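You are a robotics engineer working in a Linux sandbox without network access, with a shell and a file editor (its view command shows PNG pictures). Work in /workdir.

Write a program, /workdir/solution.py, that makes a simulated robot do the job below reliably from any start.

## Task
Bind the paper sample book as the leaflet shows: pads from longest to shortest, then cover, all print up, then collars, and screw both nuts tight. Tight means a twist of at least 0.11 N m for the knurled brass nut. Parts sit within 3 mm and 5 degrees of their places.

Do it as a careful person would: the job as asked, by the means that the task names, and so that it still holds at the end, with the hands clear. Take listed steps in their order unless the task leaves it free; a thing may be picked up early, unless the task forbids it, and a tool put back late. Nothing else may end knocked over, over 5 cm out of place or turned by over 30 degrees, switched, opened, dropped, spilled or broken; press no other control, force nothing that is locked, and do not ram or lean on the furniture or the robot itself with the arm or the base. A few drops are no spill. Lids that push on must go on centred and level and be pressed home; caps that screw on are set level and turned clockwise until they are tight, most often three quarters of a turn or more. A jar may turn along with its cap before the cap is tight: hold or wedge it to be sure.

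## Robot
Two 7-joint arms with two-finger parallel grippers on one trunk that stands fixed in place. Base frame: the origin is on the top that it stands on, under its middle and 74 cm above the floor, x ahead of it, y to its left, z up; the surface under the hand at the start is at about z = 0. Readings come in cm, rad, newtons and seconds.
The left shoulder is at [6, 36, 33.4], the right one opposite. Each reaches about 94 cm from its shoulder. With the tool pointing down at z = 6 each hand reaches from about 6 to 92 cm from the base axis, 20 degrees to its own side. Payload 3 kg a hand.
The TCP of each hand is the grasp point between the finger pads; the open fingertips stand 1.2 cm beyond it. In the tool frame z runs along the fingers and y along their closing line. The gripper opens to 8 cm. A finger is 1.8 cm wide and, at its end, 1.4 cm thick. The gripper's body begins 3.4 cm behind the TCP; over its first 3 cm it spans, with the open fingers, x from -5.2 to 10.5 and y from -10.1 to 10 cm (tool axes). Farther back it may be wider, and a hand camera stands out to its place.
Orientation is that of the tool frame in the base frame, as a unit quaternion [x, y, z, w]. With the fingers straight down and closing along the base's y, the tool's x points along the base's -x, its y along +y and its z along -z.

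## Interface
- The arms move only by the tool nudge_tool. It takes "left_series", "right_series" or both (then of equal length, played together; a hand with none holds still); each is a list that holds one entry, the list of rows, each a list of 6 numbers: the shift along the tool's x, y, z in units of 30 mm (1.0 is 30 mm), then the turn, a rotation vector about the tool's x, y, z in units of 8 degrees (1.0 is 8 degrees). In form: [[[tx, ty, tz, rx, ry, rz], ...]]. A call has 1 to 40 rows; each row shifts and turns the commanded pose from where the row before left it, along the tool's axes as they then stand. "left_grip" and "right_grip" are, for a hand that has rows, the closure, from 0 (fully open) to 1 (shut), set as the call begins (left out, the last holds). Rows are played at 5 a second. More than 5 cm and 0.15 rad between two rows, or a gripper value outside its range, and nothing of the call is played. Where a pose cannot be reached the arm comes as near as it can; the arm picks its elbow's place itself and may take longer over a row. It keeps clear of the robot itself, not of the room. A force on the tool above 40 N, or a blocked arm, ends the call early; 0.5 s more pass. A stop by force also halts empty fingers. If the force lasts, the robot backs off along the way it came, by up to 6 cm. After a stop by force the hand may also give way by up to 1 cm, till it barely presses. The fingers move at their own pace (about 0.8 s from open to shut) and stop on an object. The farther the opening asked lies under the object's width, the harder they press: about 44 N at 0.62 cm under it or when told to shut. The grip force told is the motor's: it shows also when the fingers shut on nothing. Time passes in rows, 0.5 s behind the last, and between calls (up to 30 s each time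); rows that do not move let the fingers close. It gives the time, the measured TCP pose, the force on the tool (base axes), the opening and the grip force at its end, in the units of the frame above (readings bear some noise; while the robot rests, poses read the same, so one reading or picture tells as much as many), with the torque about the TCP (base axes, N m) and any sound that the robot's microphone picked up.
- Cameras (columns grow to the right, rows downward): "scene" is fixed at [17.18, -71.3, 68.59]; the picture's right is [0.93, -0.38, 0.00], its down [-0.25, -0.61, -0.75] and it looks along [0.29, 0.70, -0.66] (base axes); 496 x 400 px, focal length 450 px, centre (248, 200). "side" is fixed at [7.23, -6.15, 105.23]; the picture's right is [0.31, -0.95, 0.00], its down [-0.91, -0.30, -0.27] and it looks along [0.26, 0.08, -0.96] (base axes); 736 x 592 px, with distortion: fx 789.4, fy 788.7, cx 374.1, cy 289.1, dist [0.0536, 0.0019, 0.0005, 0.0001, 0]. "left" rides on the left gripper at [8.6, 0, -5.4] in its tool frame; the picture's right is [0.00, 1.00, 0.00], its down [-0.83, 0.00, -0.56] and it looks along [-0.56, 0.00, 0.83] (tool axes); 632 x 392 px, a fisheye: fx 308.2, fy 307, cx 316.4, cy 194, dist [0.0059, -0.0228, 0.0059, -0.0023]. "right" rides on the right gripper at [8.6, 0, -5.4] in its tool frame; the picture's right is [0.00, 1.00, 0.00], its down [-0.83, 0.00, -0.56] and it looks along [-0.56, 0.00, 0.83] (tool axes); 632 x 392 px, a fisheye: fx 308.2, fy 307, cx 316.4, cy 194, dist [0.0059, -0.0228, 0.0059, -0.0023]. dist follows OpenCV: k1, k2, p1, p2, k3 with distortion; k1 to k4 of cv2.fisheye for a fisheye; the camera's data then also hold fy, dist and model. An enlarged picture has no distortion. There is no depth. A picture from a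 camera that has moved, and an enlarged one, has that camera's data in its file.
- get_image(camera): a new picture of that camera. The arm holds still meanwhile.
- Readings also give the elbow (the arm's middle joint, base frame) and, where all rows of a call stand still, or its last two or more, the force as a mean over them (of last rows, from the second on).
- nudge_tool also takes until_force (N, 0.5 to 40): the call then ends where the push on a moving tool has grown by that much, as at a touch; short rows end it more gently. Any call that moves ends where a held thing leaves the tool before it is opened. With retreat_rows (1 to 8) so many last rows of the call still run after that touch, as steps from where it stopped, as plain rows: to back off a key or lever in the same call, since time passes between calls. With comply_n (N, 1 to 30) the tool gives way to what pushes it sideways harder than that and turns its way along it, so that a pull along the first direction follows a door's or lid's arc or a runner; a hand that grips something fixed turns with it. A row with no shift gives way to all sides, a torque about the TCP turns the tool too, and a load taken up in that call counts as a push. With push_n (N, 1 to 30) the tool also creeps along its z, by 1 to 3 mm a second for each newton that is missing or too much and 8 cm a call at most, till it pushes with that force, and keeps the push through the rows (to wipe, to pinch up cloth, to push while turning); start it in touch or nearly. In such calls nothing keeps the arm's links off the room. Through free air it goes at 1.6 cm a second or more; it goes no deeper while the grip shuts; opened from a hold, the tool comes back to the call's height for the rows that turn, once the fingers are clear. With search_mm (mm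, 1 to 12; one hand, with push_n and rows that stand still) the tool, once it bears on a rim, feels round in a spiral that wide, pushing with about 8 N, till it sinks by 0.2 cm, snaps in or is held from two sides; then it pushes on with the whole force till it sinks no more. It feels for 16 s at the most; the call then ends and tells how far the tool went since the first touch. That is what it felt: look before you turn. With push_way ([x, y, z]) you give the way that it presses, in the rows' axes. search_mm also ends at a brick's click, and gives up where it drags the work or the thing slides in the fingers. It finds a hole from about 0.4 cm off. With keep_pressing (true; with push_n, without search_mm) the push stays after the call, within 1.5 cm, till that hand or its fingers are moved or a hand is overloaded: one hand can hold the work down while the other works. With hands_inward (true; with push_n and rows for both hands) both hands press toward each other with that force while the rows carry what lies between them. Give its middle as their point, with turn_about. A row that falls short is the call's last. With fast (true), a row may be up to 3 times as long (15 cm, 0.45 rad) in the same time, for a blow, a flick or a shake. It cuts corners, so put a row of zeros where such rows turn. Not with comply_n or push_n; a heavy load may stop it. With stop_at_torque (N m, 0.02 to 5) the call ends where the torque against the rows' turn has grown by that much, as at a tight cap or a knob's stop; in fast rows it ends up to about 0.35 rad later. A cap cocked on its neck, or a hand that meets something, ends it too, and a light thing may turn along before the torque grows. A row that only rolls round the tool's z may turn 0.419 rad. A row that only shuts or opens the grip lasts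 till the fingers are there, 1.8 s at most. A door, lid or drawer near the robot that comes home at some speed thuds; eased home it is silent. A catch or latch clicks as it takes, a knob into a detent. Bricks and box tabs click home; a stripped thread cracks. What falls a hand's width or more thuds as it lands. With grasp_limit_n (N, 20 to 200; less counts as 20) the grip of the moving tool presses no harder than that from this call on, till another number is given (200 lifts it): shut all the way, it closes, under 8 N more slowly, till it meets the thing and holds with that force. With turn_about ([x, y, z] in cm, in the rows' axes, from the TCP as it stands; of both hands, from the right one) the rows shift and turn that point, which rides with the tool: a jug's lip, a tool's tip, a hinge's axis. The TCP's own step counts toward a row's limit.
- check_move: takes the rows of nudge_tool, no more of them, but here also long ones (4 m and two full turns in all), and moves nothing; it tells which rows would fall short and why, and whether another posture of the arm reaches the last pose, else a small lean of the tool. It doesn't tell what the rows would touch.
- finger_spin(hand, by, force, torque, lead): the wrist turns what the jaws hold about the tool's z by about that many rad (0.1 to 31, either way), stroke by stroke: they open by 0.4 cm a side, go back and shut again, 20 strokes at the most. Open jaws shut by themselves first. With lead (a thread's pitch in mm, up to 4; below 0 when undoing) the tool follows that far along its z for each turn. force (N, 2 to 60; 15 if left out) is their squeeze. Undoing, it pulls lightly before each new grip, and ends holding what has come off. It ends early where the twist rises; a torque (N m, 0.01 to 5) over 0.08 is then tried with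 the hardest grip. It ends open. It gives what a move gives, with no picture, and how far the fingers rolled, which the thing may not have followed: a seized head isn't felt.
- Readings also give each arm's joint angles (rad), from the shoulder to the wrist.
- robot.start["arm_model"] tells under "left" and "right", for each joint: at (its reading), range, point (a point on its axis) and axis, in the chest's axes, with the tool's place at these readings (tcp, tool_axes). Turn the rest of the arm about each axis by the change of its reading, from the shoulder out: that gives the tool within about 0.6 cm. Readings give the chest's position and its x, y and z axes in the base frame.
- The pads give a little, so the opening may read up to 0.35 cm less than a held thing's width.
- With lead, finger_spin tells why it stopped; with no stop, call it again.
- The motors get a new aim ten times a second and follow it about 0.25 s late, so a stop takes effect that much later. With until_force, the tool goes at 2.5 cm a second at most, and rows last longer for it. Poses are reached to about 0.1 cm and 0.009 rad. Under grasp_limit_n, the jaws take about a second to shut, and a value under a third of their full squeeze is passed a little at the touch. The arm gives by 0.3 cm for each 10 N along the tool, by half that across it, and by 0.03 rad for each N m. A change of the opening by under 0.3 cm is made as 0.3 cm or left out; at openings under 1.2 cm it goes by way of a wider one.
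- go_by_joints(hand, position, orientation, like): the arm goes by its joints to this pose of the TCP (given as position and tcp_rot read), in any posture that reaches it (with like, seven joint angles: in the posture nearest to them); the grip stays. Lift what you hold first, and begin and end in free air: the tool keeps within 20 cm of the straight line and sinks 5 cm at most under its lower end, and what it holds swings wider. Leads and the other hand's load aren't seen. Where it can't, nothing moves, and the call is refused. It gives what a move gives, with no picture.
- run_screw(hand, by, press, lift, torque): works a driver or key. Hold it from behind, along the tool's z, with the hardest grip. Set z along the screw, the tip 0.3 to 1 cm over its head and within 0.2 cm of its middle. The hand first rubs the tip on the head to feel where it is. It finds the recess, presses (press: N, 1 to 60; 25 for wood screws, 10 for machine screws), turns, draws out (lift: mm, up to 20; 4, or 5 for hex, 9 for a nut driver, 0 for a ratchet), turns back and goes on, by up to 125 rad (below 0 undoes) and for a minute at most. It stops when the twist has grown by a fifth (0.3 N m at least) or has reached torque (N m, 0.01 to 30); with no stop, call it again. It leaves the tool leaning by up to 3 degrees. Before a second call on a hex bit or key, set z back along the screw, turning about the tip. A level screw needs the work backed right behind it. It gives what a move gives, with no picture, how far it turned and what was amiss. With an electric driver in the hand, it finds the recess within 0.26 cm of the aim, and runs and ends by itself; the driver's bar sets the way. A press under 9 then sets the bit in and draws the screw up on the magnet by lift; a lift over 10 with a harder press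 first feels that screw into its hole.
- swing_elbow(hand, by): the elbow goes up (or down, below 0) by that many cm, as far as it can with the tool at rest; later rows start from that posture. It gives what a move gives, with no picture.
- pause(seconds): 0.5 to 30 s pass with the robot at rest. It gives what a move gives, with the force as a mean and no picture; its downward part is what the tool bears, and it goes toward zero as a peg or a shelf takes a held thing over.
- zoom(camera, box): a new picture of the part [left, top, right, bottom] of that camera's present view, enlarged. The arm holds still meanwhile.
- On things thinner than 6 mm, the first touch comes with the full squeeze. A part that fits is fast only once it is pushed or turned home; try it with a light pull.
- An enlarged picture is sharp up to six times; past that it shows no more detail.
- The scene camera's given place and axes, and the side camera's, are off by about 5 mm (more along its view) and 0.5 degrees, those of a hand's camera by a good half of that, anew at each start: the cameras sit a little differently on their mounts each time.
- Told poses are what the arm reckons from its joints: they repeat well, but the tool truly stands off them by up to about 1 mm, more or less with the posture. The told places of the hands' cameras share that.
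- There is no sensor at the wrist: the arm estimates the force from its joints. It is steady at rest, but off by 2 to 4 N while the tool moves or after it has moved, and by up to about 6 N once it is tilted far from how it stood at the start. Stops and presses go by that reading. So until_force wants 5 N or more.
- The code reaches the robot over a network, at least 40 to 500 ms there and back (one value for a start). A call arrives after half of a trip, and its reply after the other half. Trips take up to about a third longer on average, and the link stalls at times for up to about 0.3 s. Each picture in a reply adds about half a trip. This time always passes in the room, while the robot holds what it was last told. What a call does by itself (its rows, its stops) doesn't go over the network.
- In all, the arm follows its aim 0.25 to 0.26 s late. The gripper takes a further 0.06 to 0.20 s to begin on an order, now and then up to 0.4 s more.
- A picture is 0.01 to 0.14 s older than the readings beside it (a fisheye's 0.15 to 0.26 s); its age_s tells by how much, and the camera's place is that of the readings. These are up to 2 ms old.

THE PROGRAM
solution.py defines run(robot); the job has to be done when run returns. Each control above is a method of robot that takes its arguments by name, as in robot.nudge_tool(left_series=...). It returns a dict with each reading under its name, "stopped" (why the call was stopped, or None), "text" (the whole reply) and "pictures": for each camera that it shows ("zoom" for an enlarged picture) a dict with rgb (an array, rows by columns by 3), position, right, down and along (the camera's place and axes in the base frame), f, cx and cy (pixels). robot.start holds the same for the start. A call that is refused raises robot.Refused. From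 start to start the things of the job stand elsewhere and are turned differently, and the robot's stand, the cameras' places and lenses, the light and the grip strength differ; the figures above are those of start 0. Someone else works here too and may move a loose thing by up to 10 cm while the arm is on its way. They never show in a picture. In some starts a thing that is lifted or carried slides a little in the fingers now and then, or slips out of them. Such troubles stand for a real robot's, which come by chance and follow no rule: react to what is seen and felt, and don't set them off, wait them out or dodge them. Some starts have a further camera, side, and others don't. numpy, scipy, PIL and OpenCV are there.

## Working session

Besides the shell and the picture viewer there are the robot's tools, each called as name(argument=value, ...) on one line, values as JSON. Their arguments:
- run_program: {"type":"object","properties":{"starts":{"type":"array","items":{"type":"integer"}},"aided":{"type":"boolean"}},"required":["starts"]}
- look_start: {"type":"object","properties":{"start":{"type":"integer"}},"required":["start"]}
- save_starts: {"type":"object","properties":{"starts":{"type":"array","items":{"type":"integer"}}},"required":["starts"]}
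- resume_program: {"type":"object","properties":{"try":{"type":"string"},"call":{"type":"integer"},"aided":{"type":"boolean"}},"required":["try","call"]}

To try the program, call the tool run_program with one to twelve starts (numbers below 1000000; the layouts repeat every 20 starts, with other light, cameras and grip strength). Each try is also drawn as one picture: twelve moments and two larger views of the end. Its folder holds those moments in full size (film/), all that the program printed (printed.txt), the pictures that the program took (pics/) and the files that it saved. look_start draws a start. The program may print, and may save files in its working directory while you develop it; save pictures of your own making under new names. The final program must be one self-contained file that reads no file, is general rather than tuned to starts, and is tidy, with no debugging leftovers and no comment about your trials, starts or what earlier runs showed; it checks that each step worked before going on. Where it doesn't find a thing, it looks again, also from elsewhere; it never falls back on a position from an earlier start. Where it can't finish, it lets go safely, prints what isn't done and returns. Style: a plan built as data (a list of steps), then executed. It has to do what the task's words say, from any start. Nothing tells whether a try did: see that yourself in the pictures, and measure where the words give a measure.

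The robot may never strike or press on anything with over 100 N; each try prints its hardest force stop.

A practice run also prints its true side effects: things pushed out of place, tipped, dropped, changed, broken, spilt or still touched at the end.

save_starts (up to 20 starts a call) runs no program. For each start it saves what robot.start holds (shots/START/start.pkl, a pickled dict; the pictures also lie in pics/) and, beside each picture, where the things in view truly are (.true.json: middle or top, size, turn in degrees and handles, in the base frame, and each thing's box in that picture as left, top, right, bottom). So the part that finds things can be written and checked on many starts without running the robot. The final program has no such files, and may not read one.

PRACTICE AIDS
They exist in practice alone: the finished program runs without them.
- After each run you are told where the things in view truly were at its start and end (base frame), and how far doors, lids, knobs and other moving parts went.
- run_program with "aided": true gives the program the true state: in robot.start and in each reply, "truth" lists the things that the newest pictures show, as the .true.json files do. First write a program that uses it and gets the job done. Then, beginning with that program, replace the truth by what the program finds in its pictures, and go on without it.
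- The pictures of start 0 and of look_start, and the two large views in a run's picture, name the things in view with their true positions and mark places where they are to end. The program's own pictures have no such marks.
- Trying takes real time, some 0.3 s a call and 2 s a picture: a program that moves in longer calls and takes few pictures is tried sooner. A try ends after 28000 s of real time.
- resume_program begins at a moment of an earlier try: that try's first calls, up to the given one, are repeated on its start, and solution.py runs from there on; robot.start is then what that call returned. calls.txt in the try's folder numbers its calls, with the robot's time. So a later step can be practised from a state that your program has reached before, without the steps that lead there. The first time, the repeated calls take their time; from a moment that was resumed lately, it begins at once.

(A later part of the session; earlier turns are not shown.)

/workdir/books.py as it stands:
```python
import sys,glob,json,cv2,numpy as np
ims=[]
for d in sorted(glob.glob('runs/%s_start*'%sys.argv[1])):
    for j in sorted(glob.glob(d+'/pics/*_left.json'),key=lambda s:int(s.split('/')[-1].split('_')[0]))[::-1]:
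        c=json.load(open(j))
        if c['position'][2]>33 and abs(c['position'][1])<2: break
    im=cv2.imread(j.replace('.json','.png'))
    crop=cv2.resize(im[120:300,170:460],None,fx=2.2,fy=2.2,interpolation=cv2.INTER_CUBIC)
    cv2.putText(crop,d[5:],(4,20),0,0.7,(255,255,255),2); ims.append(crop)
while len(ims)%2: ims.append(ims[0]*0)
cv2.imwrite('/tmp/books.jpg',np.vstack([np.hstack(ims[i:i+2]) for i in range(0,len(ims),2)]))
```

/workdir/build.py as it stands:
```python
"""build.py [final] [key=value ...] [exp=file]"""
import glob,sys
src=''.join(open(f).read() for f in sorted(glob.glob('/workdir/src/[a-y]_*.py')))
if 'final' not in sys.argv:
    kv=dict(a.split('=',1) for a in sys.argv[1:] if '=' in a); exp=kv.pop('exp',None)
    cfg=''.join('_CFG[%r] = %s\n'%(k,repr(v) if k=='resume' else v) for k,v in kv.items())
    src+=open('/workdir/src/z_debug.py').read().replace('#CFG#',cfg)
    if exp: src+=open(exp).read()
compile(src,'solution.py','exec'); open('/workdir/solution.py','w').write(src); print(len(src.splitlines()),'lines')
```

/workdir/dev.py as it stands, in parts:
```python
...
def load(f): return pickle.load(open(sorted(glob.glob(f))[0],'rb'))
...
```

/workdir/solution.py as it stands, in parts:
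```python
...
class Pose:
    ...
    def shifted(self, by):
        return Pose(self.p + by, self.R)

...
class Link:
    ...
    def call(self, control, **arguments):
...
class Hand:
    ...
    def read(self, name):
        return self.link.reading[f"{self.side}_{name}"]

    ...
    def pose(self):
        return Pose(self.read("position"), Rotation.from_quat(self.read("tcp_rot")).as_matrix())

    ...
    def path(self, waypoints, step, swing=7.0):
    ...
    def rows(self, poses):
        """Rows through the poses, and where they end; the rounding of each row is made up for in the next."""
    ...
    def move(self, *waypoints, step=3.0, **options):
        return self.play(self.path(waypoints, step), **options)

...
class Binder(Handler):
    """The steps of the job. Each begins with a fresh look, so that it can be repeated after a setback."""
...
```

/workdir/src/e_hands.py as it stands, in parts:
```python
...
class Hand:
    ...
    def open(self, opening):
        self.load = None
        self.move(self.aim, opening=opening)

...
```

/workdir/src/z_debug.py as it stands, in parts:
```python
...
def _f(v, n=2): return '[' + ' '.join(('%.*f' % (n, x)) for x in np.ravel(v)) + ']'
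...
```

```bash
cd /workdir; tail -150 runs/049_start211/calls.txt | cut -c1-200 | head -40; python3 books.py 049
```

```text
841 1300.7 s nudge_tool
842 1301.8 s nudge_tool
843 1303.3 s nudge_tool
844 1304.4 s nudge_tool
845 1306.3 s nudge_tool
846 1308.0 s nudge_tool
847 1309.1 s nudge_tool
848 1310.4 s nudge_tool
849 1311.7 s nudge_tool
850 1313.0 s nudge_tool
851 1314.1 s nudge_tool
852 1315.6 s nudge_tool
853 1316.6 s nudge_tool
854 1317.9 s nudge_tool
855 1319.2 s nudge_tool
856 1320.5 s nudge_tool
857 1322.1 s nudge_tool
858 1323.4 s nudge_tool
859 1324.5 s nudge_tool
860 1325.8 s nudge_tool
861 1327.1 s nudge_tool
862 1329.0 s nudge_tool
863 1331.1 s nudge_tool
864 1332.7 s nudge_tool
865 1334.2 s nudge_tool
866 1335.8 s nudge_tool
867 1337.3 s nudge_tool
868 1339.0 s nudge_tool
869 1340.3 s nudge_tool
870 1341.4 s nudge_tool
871 1342.7 s nudge_tool
872 1343.8 s nudge_tool
873 1345.1 s nudge_tool
874 1346.4 s nudge_tool
875 1347.7 s nudge_tool
876 1348.8 s nudge_tool
877 1350.1 s nudge_tool
878 1351.2 s nudge_tool
879 1353.0 s nudge_tool
880 1354.7 s nudge_tool
```

View /workdir/runs/049_start206/film.png

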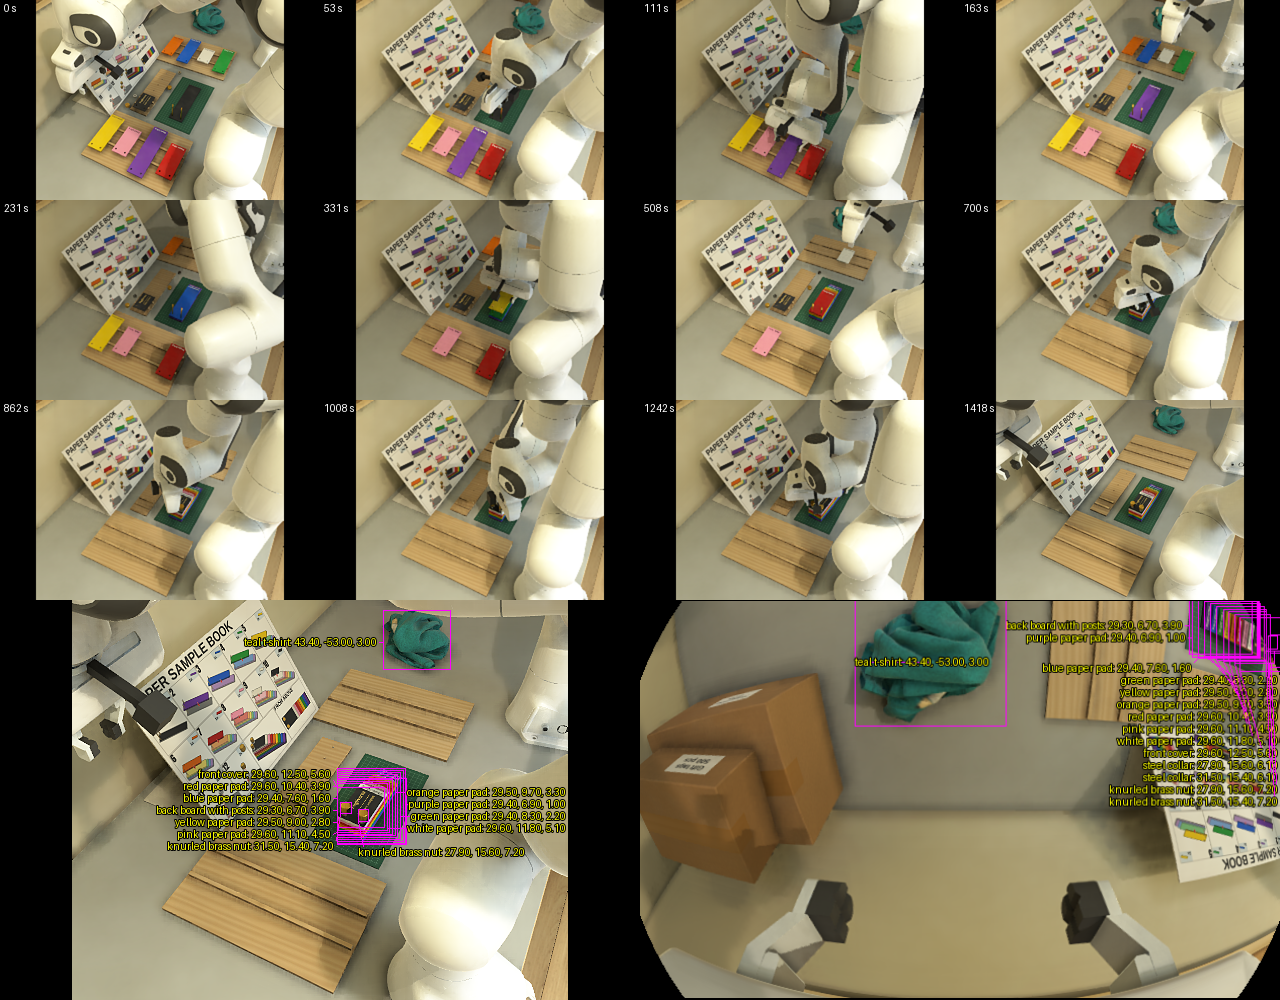

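```bash
cd /workdir; awk '$1>=590 && $1<=700' runs/049_start206/calls.txt | awk '{printf "%s %s %s | ", $1,$2,$4} NR%4==0 {print ""}'; ls runs/049_start206/pics | grep left.json | tail -8; grep -E "steady_book|stand_over<steady" runs/047_start106/log.txt | cut -c1-220
```

```text
590 864.8 nudge_tool | 591 866.0 nudge_tool | 592 867.2 nudge_tool | 593 868.4 nudge_tool | 
594 869.6 nudge_tool | 595 872.8 nudge_tool | 596 873.1 zoom | 597 875.0 nudge_tool | 
598 877.0 nudge_tool | 599 877.3 zoom | 600 877.8 check_move | 601 880.2 nudge_tool | 
602 881.6 go_by_joints | 603 882.8 nudge_tool | 604 883.1 get_image | 605 884.0 zoom | 
606 884.6 check_move | 607 884.9 check_move | 608 887.3 nudge_tool | 609 887.6 check_move | 
610 893.6 nudge_tool | 611 893.9 zoom | 612 895.1 nudge_tool | 613 895.4 check_move | 
614 897.0 nudge_tool | 615 897.3 check_move | 616 899.9 nudge_tool | 617 900.2 check_move | 
618 904.7 nudge_tool | 619 906.1 go_by_joints | 620 906.4 check_move | 621 908.6 nudge_tool | 
622 909.6 nudge_tool | 623 909.9 get_image | 624 910.9 zoom | 625 911.4 check_move | 
626 911.7 check_move | 627 914.1 nudge_tool | 628 914.4 check_move | 629 920.4 nudge_tool | 
630 920.7 zoom | 631 922.0 nudge_tool | 632 922.2 check_move | 633 923.9 nudge_tool | 
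634 924.2 check_move | 635 926.8 nudge_tool | 636 927.1 check_move | 637 931.5 nudge_tool | 
638 932.8 go_by_joints | 639 933.1 check_move | 640 935.3 nudge_tool | 641 936.3 nudge_tool | 
642 936.6 get_image | 643 937.6 zoom | 644 938.1 check_move | 645 938.5 check_move | 
646 940.9 nudge_tool | 647 941.2 check_move | 648 946.0 nudge_tool | 649 946.3 zoom | 
650 948.0 nudge_tool | 651 949.2 nudge_tool | 652 954.2 nudge_tool | 653 954.5 check_move | 
654 957.1 nudge_tool | 655 957.4 zoom | 656 958.1 zoom | 657 958.6 check_move | 
658 962.6 nudge_tool | 659 962.9 zoom | 660 963.4 zoom | 661 964.0 check_move | 
662 965.2 nudge_tool | 663 965.5 zoom | 664 966.9 nudge_tool | 665 969.5 nudge_tool | 
666 971.7 nudge_tool | 667 974.0 nudge_tool | 668 976.4 nudge_tool | 669 978.8 nudge_tool | 
670 981.2 nudge_tool | 671 983.4 nudge_tool | 672 985.8 nudge_tool | 673 988.3 nudge_tool | 
674 990.8 nudge_tool | 675 993.0 nudge_tool | 676 995.4 nudge_tool | 677 997.6 nudge_tool | 
678 1000.9 nudge_tool | 679 1003.8 nudge_tool | 680 1006.2 nudge_tool | 681 1008.2 nudge_tool | 
682 1010.2 nudge_tool | 683 1012.5 nudge_tool | 684 1014.7 nudge_tool | 685 1017.0 nudge_tool | 
686 1019.2 nudge_tool | 687 1021.5 nudge_tool | 688 1023.9 nudge_tool | 689 1026.1 nudge_tool | 
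690 1028.6 nudge_tool | 691 1031.0 nudge_tool | 692 1033.4 nudge_tool | 693 1035.8 nudge_tool | 
694 1039.0 nudge_tool | 695 1042.0 nudge_tool | 696 1044.4 nudge_tool | 697 1046.6 nudge_tool | 
698 1049.0 nudge_tool | 699 1051.4 nudge_tool | 700 1054.4 nudge_tool | 572_left.json
577_left.json
611_left.json
617_left.json
622_left.json
654_left.json
674_left.json
693_left.json
  #589 l open<survey<steady_book t817.2 r1000 [24.15 -0.03 30.04] y0 p0 o1.51/0 F[0 1 -1] M[-0.02 0.05 0.09]    
  #594 l travel<stand_over<steady_book t821.4 r1004 [31.72 15.90 11.49] y-2 p0 o1.51/0 F[0 0 -1] M[0.06 -0.14 0.10]    [0.25 -0.16 0.48 2.95 0.24 0.34 0.46]
  #596 r travel<steady_book<run_nut_down t826.7 r1007 [28.93 -1.57 7.10] y87 p-25 o8.00/0 F[-0 -1 0] M[-0.01 -0.20 0.16]    [1.06 0.24 0.04 2.57 1.96 0.18 -2.36]
  fit146 match_posts<locate_posts<steady_book s0.85 [29.85 16.02 7.49] y88.0 T0.0 0.1s 
  #598 r settle<steady_book<run_nut_down t828.5 r1009 [29.20 -1.53 4.64] y88 p-25 o8.00/0 F[0 0 1] M[-0.21 -0.16 0.16]    
  #599 r feel<steady_book<run_nut_down t833.4 r1012 [29.13 -1.53 2.11] y88 p-25 o8.00/0 F[1 1 1] M[-0.32 0.09 0.10]    
```

View /tmp/books.jpg

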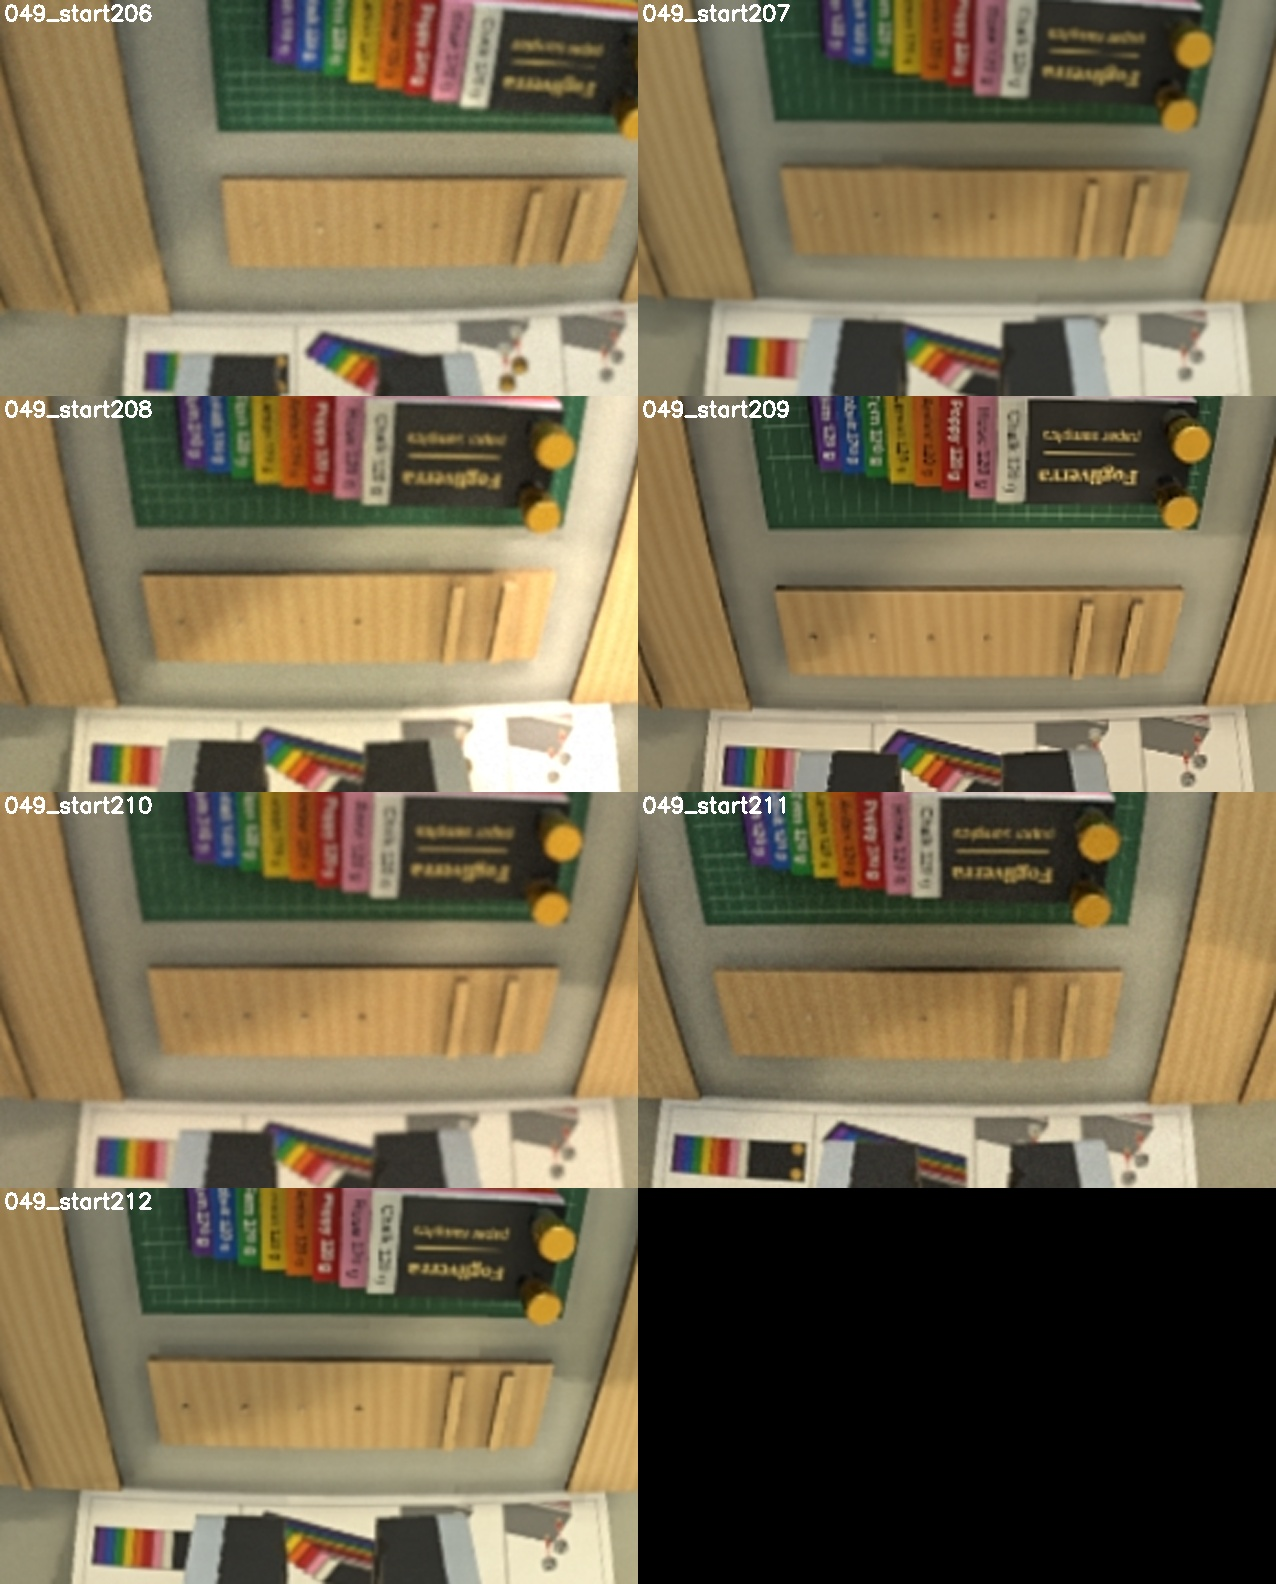

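```bash
cd /workdir; grep -hE "r travel<steady_book" runs/04[3-7]*/log.txt runs/03[5-9]*/log.txt 2>/dev/null | sed -E 's/ F\[[^]]*\] M\[[^]]*\]//' | cut -c1-200 | head -30; cat kin.py; python3 - <<'E'
import pickle
s=pickle.load(open('/workdir/shots/0/start.pkl','rb'))
for j in s['arm_model']['right']['joints'] if 'joints' in s['arm_model']['right'] else [s['arm_model']['right']]: print(j)
E
```

```text
  #852 r travel<steady_book<run_nut_down t882.8 r1318 [28.87 -6.68 6.95] y88 p-25 o8.01/0    [0.33 0.23 0.64 2.65 2.05 0.12 -2.62]
  #658 r travel<steady_book<run_nut_down t721.1 r1064 [29.46 -11.71 7.09] y90 p-25 o8.02/0    [-0.14 0.20 0.99 2.76 1.96 0.13 -2.70]
  #591 r travel<steady_book<run_nut_down t871.3 r1194 [29.06 -6.37 7.03] y89 p-25 o8.00/0    [0.44 0.21 0.54 2.66 1.98 0.15 -2.55]
  #551 r travel<steady_book<run_nut_down t673.4 r1008 [29.35 -6.76 7.06] y90 p-25 o7.99/0    [0.45 0.20 0.52 2.67 1.93 0.16 -2.54]
  #828 r travel<steady_book<tighten_nut t1101.7 r2738 [29.77 -6.57 7.08] y91 p-25 o7.99/0    [0.61 0.18 0.35 2.67 1.90 0.20 -2.51]
  #966 r travel<steady_book<tighten_nut t1294.4 r3657 [29.70 -6.51 7.25] y91 p-25 o7.99/0    [0.63 0.17 0.34 2.68 1.86 0.21 -2.47]
  #1107 r travel<steady_book<tighten_nut t1485.8 r4617 [29.71 -6.65 7.18] y91 p-25 o7.99/0    [0.63 0.17 0.34 2.68 1.85 0.21 -2.46]
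  #1248 r travel<steady_book<tighten_nut t1676.0 r5647 [29.65 -6.83 6.99] y91 p-25 o7.99/0    [0.60 0.18 0.36 2.68 1.86 0.20 -2.48]
  #657 r travel<steady_book<run_nut_down t878.2 r1191 [30.35 -13.59 7.13] y92 p-25 o8.00/0    [-0.11 0.13 0.89 2.81 1.78 0.22 -2.59]
  #725 r travel<steady_book<run_nut_down t1027.8 r1324 [29.39 -11.59 7.05] y90 p-25 o8.00/0    [-0.15 0.21 1.00 2.75 1.97 0.12 -2.72]
  #654 r travel<steady_book<run_nut_down t834.3 r1001 [29.33 -11.71 7.10] y89 p-25 o8.01/0    [-0.93 -0.31 1.86 2.83 1.90 0.55 -2.39]
  #596 r travel<steady_book<run_nut_down t826.7 r1007 [28.93 -1.57 7.10] y87 p-25 o8.00/0    [1.06 0.24 0.04 2.57 1.96 0.18 -2.36]
  #679 r travel<steady_book<run_nut_down t969.8 r1082 [29.06 -11.56 7.06] y89 p-25 o8.00/0    [-0.84 -0.41 1.80 2.84 1.93 0.64 -2.35]
  #585 r travel<steady_book<run_nut_down t871.6 r1021 [28.98 -6.64 7.08] y88 p-25 o8.00/0    [0.39 0.21 0.59 2.66 2.02 0.13 -2.60]
  #674 r travel<steady_book<run_nut_down t878.9 r1050 [29.18 -11.71 7.14] y90 p-25 o8.00/0    [-0.89 -0.34 1.83 2.84 1.90 0.58 -2.38]
  #630 r travel<steady_book<run_nut_down t803.9 r981 [30.29 -13.01 7.02] y93 p-25 o7.95/0    [-0.03 0.14 0.83 2.80 1.77 0.22 -2.59]
  #539 r travel<steady_book<run_nut_down t890.7 r1051 [29.50 -6.63 7.08] y91 p-25 o7.99/0    [0.50 0.19 0.47 2.67 1.90 0.18 -2.52]
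  #584 r travel<steady_book<run_nut_down t803.0 r1037 [29.18 -6.79 7.11] y88 p-25 o8.01/0    [0.41 0.20 0.56 2.67 1.99 0.14 -2.56]
  #685 r travel<steady_book<run_nut_down t878.3 r1112 [29.19 -6.68 7.06] y89 p-25 o8.00/0    [0.41 0.20 0.56 2.67 1.97 0.14 -2.55]
  #518 r travel<steady_book<run_nut_down t705.0 r914 [29.09 -6.41 6.94] y89 p-25 o7.99/0    [0.42 0.21 0.56 2.66 1.97 0.14 -2.56]
  #562 r travel<steady_book<run_nut_down t811.0 r1037 [28.85 -6.96 7.10] y89 p-25 o7.99/0    [0.27 0.22 0.70 2.67 2.02 0.12 -2.63]
  #619 r travel<steady_book<run_nut_down t688.6 r968 [29.15 -11.47 7.07] y89 p-25 o8.00/0    [-0.92 -0.32 1.87 2.83 1.91 0.56 -2.39]
  #552 r travel<steady_book<run_nut_down t714.2 r935 [29.26 -6.66 7.05] y90 p-25 o7.99/0    [0.42 0.20 0.55 2.67 1.94 0.15 -2.53]
  #611 r travel<steady_book<run_nut_down t798.8 r945 [29.04 -11.76 7.09] y88 p-25 o7.99/0    [-0.81 -0.44 1.78 2.85 1.93 0.67 -2.33]
  #591 r travel<steady_book<run_nut_down t786.1 r947 [30.48 -13.08 6.99] y94 p-25 o7.99/0    [0.09 0.12 0.70 2.80 1.75 0.25 -2.58]
  #578 r travel<steady_book<run_nut_down t952.7 r1080 [29.23 -1.41 7.03] y89 p-25 o8.00/0    [0.83 0.25 0.24 2.56 1.91 0.15 -2.38]
  #535 r travel<steady_book<run_nut_down t666.8 r848 [28.96 -6.49 6.88] y88 p-25 o8.02/0    [0.39 0.22 0.59 2.65 2.05 0.13 -2.62]
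  #524 r travel<steady_book<run_nut_down t707.2 r905 [29.27 -6.51 7.01] y90 p-25 o8.00/0    [0.44 0.21 0.53 2.66 1.97 0.15 -2.56]
import numpy as np, pickle
from scipy.spatial.transform import Rotation as Rot
from scipy.optimize import least_squares
S=pickle.load(open('shots/0/start.pkl','rb'))
def down(yaw, pitch=0.0, roll=0):
    return (Rot.from_euler('z', yaw, degrees=True) * Rot.from_matrix(np.diag([-1., 1, -1])) * Rot.from_euler('y', pitch, degrees=True)* Rot.from_euler('x', roll, degrees=True)).as_matrix()
def rot(a,t):
    K=np.array([[0,-a[2],a[1]],[a[2],0,-a[0]],[-a[1],a[0],0]])
    return np.eye(3)+np.sin(t)*K+(1-np.cos(t))*K@K
class Arm:
    def __init__(s,h):
        m=S['arm_model'][h]; s.at=np.array(m['at']); s.rng=np.array(m['range']); s.pt=np.array(m['point'])+[0,0,33.4]
        s.ax=np.array(m['axis']); s.ax/=np.linalg.norm(s.ax,axis=1)[:,None]; s.tcp=np.array(m['tcp'])+[0,0,33.4]
        s.R=Rot.from_matrix(np.array(m['tool_axes']).T).as_matrix()
    def fk(s,q,full=False):
        R=np.eye(3); t=np.zeros(3); P=[];A=[]
        for i in range(7):
            P.append(R@s.pt[i]+t); A.append(R@s.ax[i])
            Ri=rot(s.ax[i],q[i]-s.at[i]); t=t+R@(s.pt[i]-Ri@s.pt[i]); R=R@Ri
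        p=R@s.tcp+t
        if full: return p,R@s.R,np.array(P),np.array(A)
        return p,R@s.R
    def ik(s,p,R,q0,it=60):
        q=np.array(q0,float)
        for _ in range(it):
            pp,RR,P,A=s.fk(q,True)
            e=np.r_[(p-pp)/30,Rot.from_matrix(R@RR.T).as_rotvec()]
            if np.linalg.norm(e)<1e-4: return q
            J=np.vstack([np.cross(A,pp-P).T/30,A.T])
            dq=J.T@np.linalg.solve(J@J.T+1e-3*np.eye(6),e)
            dq*=min(1,0.5/np.abs(dq).max())
            q=np.clip(q+dq,s.rng[:,0],s.rng[:,1])
        return None
    def margin(s,q): return np.minimum(q-s.rng[:,0],s.rng[:,1]-q).min()
    def sols(s,p,R,n=60,seed=0):
        rs=np.random.RandomState(seed); out=[]
        for _ in range(n):
            q=s.ik(np.array(p,float),R,rs.uniform(s.rng[:,0],s.rng[:,1]))
            if q is not None: out.append(q)
        return sorted(out,key=lambda q:-s.margin(q))
if __name__=='__main__':
    np.set_printoptions(precision=2,suppress=True,linewidth=200)
    L,Rr=Arm('left'),Arm('right')
    print(L.fk([2.063, 0.059, -1.119, 2.784, 0.157, 0.339, -0.773]))
    for nm,A,yaw,pts in [('left',L,-90,[(23.6,30.5),(23.6,25.5),(32.2,33),(32.2,28),(29.5,5),(29.5,10)]),('right',Rr,90,[(23.6,-26.5),(23.6,-31.5),(32.2,-29),(32.2,-34),(29.5,5),(29.5,0)])]:
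        for x,y in pts:
            for z in (2.8,11):
                so=A.sols([x,y,z],down(yaw))
                print(nm,x,y,z,len(so))
                for q in so[:2]: print('     ',q,round(A.margin(q),2),A.fk(q,True)[2][3],A.fk(q,True)[2][4])
{'at': [0.15499, 0.0925, 0.08098, 1.9991, -0.00471, 1.05121, 0.24103], 'range': [[-2.86234, 2.86234], [-1.72788, 1.72788], [-2.86234, 2.86234], [0.10472, 3.03687], [-2.86234, 2.86234], [-0.57596, 3.12414], [-3.64774, 2.07694]], 'point': [[6.0, -36.0, 0.0], [6.0, -36.0, 0.0], [8.88, -35.55, 31.47], [16.87, -33.63, 30.71], [53.23, -24.81, 18.77], [53.23, -24.81, 18.77], [61.77, -22.7, 8.06]], 'axis': [[0.0, 0.0, 1.0], [-0.1543, 0.988, 0.0], [0.0912, 0.0142, 0.9957], [-0.2333, 0.9724, 0.0075], [0.8428, 0.206, -0.4973], [-0.2356, 0.9718, 0.0034], [-0.0016, 0.0031, -1.0]], 'slides': [False, False, False, False, False, False, False], 'tcp': [61.75, -22.67, -1.94], 'tool_axes': [[-1.0, 0.0033, 0.0016], [0.0033, 1.0, 0.0031], [-0.0016, 0.0031, -1.0]]}
```

```bash
cd /workdir; cp solution.py final_v1.py; mkdir -p exp; cat > exp/astride.py <<'E'


def run(robot):
    start = robot.start
    print('start', start['text'][:1500])
    start['pictures'] = {s: robot.get_image(camera=s)['pictures'][s] for s in ('left', 'right')}
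    b = Binder(robot); h = b.right; _S['binder'] = b
    def _show(tag):
        r = h.link.reading
        print(tag, _f(h.pose.p), _f(h.read('joint angles')), _f(h.read('elbow'), 0), '|', ' '.join(l for l in r['text'].splitlines() if not l.startswith(('left_', 'right_', 'chest', 'clock')))[:400])
    _show('now')
    goal = h.pose.shifted(-2.5 * Z)
    print(robot.check_move(right_series=[h.rows(h.path([goal], 1.5))[0]])['text'][:600])
    try:
        h.move(goal, goal, step=1.5)
    except Setback as e:
        print(e)
    _show('down')
    h.link.call('pause', seconds=1.0); _show('pause')
    print(robot.check_move(right_series=[h.rows(h.path([goal.shifted(-2.5 * Z)], 1.5))[0]])['text'][:600])
E
python3 build.py exp=exp/astride.py
```

```text
2104 lines
```

resume_program(try="049_start206", call=610)

```text
start 206: the program ran to its end; ended at 898 s after 6 calls; force stops 0; side effects: none; picture: runs/050_start206/film.png
truly, at the start (base frame, cm): back board with posts middle [29.5, 7.0, 3.9], turned -90.0 degrees; purple paper pad middle [31.4, 34.1, 1.9], turned -89.0 degrees; blue paper pad middle [41.1, -22.7, 1.9], turned -89.0 degrees; green paper pad middle [23.9, -23.0, 1.9], turned -89.0 degrees; yellow paper pad middle [48.6, 34.5, 1.9], turned -89.0 degrees; orange paper pad middle [49.7, -22.5, 1.9], turned -89.0 degrees; red paper pad middle [22.8, 34.0, 1.9], turned -89.0 degrees; pink paper pad middle [40.0, 34.3, 1.9], turned -89.0 degrees; white paper pad middle [32.5, -22.8, 1.9], turned -89.0 degrees; front cover middle [44.0, 15.5, 1.8], turned -90.0 degrees; steel collar middle [39.2, -7.9, 0.4], turned 150.0 degrees; steel collar middle [49.5, 13.6, 0.4], turned -99.0 degrees; knurled brass nut middle [49.5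, 19.5, 0.7], turned 167.0 degrees; knurled brass nut middle [38.9, 2.9, 0.7], turned 19.0 degrees; left pad board middle [35.7, 34.2, 0.8], turned -89.0 degrees; sample book leaflet middle [62.4, 6.2, 13.3], turned -89.0 degrees
truly, at the end (base frame, cm): back board with posts middle [29.3, 6.9, 3.9], turned -92.0 degrees; purple paper pad middle [29.3, 7.1, 1.0], turned -92.0 degrees; blue paper pad middle [29.4, 7.8, 1.6], turned -92.0 degrees; green paper pad middle [29.4, 8.5, 2.2], turned -92.0 degrees; yellow paper pad middle [29.5, 9.2, 2.8], turned -92.0 degrees; orange paper pad middle [29.5, 9.9, 3.4], turned -92.0 degrees; red paper pad middle [29.5, 10.6, 4.0], turned -92.0 degrees; pink paper pad middle [29.5, 11.3, 4.6], turned -92.0 degrees; white paper pad middle [29.6, 12.0, 5.2], turned -92.0 degrees; front cover middle [29.6, 12.7, 5.6], turned -92.0 degrees; steel collar middle [27.8, 15.8, 6.2], turned 98.0 degrees; steel collar middle [31.4, 15.6, 6.2], turned -143.0 degrees; knurled brass nut middle [27.8, 15.8, 7.8], turned -153.0 degrees; knurled brass nut middle [31.4, 15.6, 7.8], turned 58.0 degrees; green work mat middle [29.5, 7.0, 0.2], turned -90.0 degrees; cover board middle [44.0, 7.0, 0.8], turned -90.0 degrees
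start clock: 893.6
left_position: [31.62, 15.58, 11.39]
left_tcp_rot: [0.02, 1.0, -0.003, -0.001]
left_force: [0.3, -2.1, 0.1]
left_moment: [0.22, 0.05, -0.15]
left_opening: 1.48
left_gripper_force: 0.3
left_joint angles: [0.185, -0.155, 0.562, 2.948, 0.269, 0.335, 0.447]
left_elbow: [7.2, 31.31, 65.69]
right_position: [29.04, -2.1, 7.12]
right_tcp_rot: [-0.678, 0.702, 0.154, 0.156]
right_force: [-1.6, 0.3, 3.0]
right_moment: [-0.08, -0.22, 0.01]
right_opening: 8.0
right_gripper_force: 0.0
right_joint angles: [2.855, -0.878, -1.833, 2.67, 1.19, -0.564, -2.032]
right_elbow: [32.89, -35.6, 51.99]
right joints allow a turn about the tool's z of: [0.0, 0.0]
chest position: [0.02, 0.0, 33.39]
chest axes: [[1.0, 0.0, 0.0], [0.0, 1.0, 0.0], [0.0, 0.0, 1.0]]
now [29.04 -2.10 7.12] [2.85 -0.88 -1.83 2.67 1.19 -0.56 -2.03] [33 -36 52] | right joints allow a turn about the tool's z of: [0.0, 0.0]
right hand would fall short: row 1, 2 (row 1: joint 1, 6 at its end (1 is at the shoulder); short by 1.4 cm and 0.0 rad; another posture of the arm reaches the last pose)
the right hand did not get through: it fell short
down [29.04 -2.10 7.13] [2.85 -0.88 -1.83 2.67 1.19 -0.56 -2.03] [33 -36 52] | right hand out of reach, approached as far as the arm can: row 1 (row 1: joint 1, 6 at its end (1 is at the shoulder); short by 1.4 cm and 0.0 rad) right joints allow a turn about the tool's z of: [4.014, -1.571]
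pause [29.04 -2.10 7.13] [2.85 -0.88 -1.83 2.67 1.19 -0.56 -2.03] [33 -36 52] | 
right hand would fall short: row 1, 2, 3, 4 (row 1: joint 1, 6 at its end (1 is at the shoulder); short by 0.7 cm and 0.0 rad; another posture of the arm reaches the last pose)
```

```bash
cd /workdir; grep -l PROBE runs/*/log.txt; for f in $(grep -l PROBE runs/*/log.txt | tail -6); do echo "== $f"; grep -E "TWIST|PROBE|NUTS|STEP 1[678]" $f | sed -E 's/ +TWIST /t/; s/ +NUTS /\nN /; s/== STEP ([0-9]+).*/\nSTEP \1/; s/ +PROBE/\nPROBE/' | tr '\n' ' ' | sed -E 's/ (N |STEP|PROBE)/\n\1/g; s/\(.\[[^]]*\]., /(/g' | cut -c1-200; echo; done 2>/dev/null | head -120
```

```text
runs/036_start64/log.txt
runs/036_start65/log.txt
runs/036_start66/log.txt
runs/036_start68/log.txt
runs/036_start69/log.txt
== runs/036_start64/log.txt

N reach [(-92.0), (0.0), (37.0)] 
N reach [(-95.0), (-71.0), (35.0)] 
STEP 16 
N reach [(-92.0), (-68.0), (19.0)] t0.16 t0.07 t0.08 
N stroke [(-92.0), (-136.0), (19.0)] t0.10 t0.07 t0.06 
N stroke [(-92.0), (-137.0), (19.0)] t0.05 t0.11 t0.08 
N stroke [(-92.0), (-140.0), (19.0)] t0.26 t0.15 t0.11 
N stroke [(-92.0), (-142.0), (19.0)] 
STEP 17 
N reach [(-92.0), (-142.0), (19.0)] t0.16 t0.16 t0.12 
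N stroke [(-93.0), (-142.0), (-80.0)] 
STEP 18 
N reach [(-93.0), (-142.0), (-119.0)] 
PROBE 0 t-0.05 t0.10 t0.07 t0.10 t0.14 t0.11 t0.08 t0.09 t0.06 t0.03 t0.01 t0.19 t0.24 t0.23 
N after14 [(-93.0), (-171.0), (-119.0)] 
N extra [(-93.0), (175.0), (-119.0)] 
N extra [(-93.0), (175.0), (-120.0)] 
N reach [(-93.0), (175.0), (-119.0)] 
PROBE 1 t0.12 t0.03 t-0.01 t0.11 t0.28 t0.14 t0.11 t0.13 t0.02 t0.02 t-0.02 t0.17 t0.22 t0.12 
N after14 [(-93.0), (175.0), (-136.0)] 
N extra [(-93.0), (175.0), (-147.0)] 
N extra [(-93.0), (175.0), (-150.0)] 

== runs/036_start65/log.txt

N reach [(-86.0), (117.0), (145.0)] 
N reach [(-90.0), (39.0), (142.0)] 
STEP 16 
N reach [(-86.0), (44.0), (55.0)] t0.23 t0.17 t0.27 
N stroke [(-86.0), (-42.0), (55.0)] 
STEP 17 
N reach [(-86.0), (-76.0), (56.0)] t0.22 t0.19 t0.19 
N stroke [(-86.0), (-76.0), (-42.0)] 
STEP 18 
N reach [(-86.0), (-75.0), (-90.0)] 
PROBE 0 t0.11 t0.05 t-0.04 t0.25 t0.33 t0.18 t0.12 t0.15 t0.02 t0.23 t0.28 t0.24 t0.15 t0.04 
N after14 [(-86.0), (-76.0), (-90.0)] 
N extra [(-86.0), (-76.0), (-90.0)] 
N extra [(-86.0), (-76.0), (-90.0)] 
N reach [(-86.0), (-76.0), (-90.0)] 
PROBE 1 t0.27 t0.23 t0.17 t0.11 t0.01 t0.16 t0.33 t0.20 t0.11 t0.15 t0.06 t0.14 t0.23 t0.26 
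N after14 [(-86.0), (-76.0), (-93.0)] 
N extra [(-86.0), (-76.0), (-105.0)] 
N extra [(-86.0), (-76.0), (-106.0)] 

== runs/036_start66/log.txt

N reach [(-91.0), (-145.0), (59.0)] 
N reach [(-93.0), (-175.0), (57.0)] 
STEP 16 
N reach [(-92.0), (-174.0), (14.0)] t0.17 t0.11 t0.19 
N stroke [(-92.0), (95.0), (15.0)] 
STEP 17 
N reach [(-92.0), (79.0), (15.0)] t0.15 t0.22 t0.12 
N stroke [(-92.0), (79.0), (-85.0)] 
STEP 18 
N reach [(-92.0), (79.0), (-106.0)] 
PROBE 0 t0.13 t0.11 t0.12 t0.18 t0.15 t0.16 t0.26 t0.14 t-0.01 t0.03 t0.00 t0.09 t0.01 t0.10 
N after14 [(-92.0), (47.0), (-106.0)] 
N extra [(-92.0), (36.0), (-106.0)] 
N extra [(-92.0), (35.0), (-106.0)] 
N reach [(-92.0), (35.0), (-106.0)] 
PROBE 1 t-0.03 t0.08 t0.13 t0.14 t0.21 t0.10 t0.06 t0.03 t0.01 t0.03 t0.14 t0.21 t0.17 t0.11 
N after14 [(-92.0), (35.0), (-128.0)] 
N extra [(-92.0), (35.0), (-136.0)] 
N extra [(-92.0), (35.0), (-139.0)] 
STEP 18 
N reach [(-92.0), (35.0), (-139.0)] 
PROBE 0 t-0.04 t0.06 t0.22 t0.13 t0.13 t0.13 t0.15 t0.11 t0.03 t0.16 t-0.02 t0.12 t0.13 t0.09 
N after14 [(-160.0), (-33.0), (154.0)] 
N extra [(146.0), (-87.0), (100.0)] 
N extra [(146.0), (-88.0), (99.0)] 

== runs/036_start68/log.txt

N reach [(-92.0), (108.0), (-61.0)] 
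N reach [(-96.0), (33.0), (-65.0)] 
STEP 16 
N reach [(-92.0), (37.0), (-148.0)] t0.16 t0.23 t0.15 
N stroke [(-92.0), (-49.0), (-148.0)] 
STEP 17 
N reach [(-92.0), (-72.0), (-148.0)] t0.03 t0.18 t0.26 
N stroke [(-92.0), (-72.0), (130.0)] 
STEP 18 
N reach [(-92.0), (-71.0), (77.0)] 
PROBE 0 t-0.01 t0.19 t0.30 t0.25 t0.15 t0.04 t-0.02 t0.17 t0.31 t0.23 t0.16 t0.10 t-0.05 t0.18 
N after14 [(-92.0), (-72.0), (77.0)] 
N extra [(-92.0), (-72.0), (77.0)] 
N extra [(-92.0), (-72.0), (77.0)] 
N reach [(-92.0), (-72.0), (77.0)] 
PROBE 1 t0.18 t0.18 t0.19 t0.21 t0.14 t0.25 t0.28 t0.25 t0.20 t0.12 t0.04 t0.11 t0.30 t0.20 
N after14 [(-93.0), (-72.0), (46.0)] 
N extra [(-93.0), (-72.0), (45.0)] 
N extra [(-93.0), (-72.0), (45.0)] 

== runs/036_start69/log.txt

N reach [(-90.0), (-177.0), (56.0)] 
N reach [(-91.0), (166.0), (55.0)] 
STEP 16 
N reach [(-91.0), (167.0), (36.0)] t0.10 t0.09 t0.10 
N stroke [(-91.0), (68.0), (36.0)] t0.09 t0.12 t0.00 
N stroke [(-91.0), (2.0), (36.0)] t-0.03 t0.22 t0.01 
N stroke [(-90.0), (-4.0), (36.0)] t0.05 t0.22 t0.14 
N stroke [(-90.0), (-4.0), (36.0)] 
STEP 17 
N reach [(-90.0), (-4.0), (36.0)] t0.02 t0.12 t-0.04 
N stroke [(-90.0), (-4.0), (-51.0)] t0.03 t0.04 t0.05 
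N stroke [(-90.0), (-4.0), (-124.0)] t0.10 t0.05 t0.02 
N stroke [(-90.0), (-4.0), (-168.0)] t0.26 t0.18 t0.11 
N stroke [(-90.0), (-4.0), (-179.0)] 
STEP 18 
N reach [(-90.0), (-4.0), (-179.0)] 
PROBE 0 t0.03 t0.02 t0.10 t0.19 t0.14 t0.10 t0.03 t0.01 t0.12 t0.25 t0.20 t0.07 t0.05 t0.01 
N after14 [(-90.0), (-4.0), (-179.0)] 
N extra [(-90.0), (-4.0), (-179.0)] 
N extra [(-91.0), (-4.0), (-179.0)] 
N reach [(-91.0), (-4.0), (-179.0)] 
```

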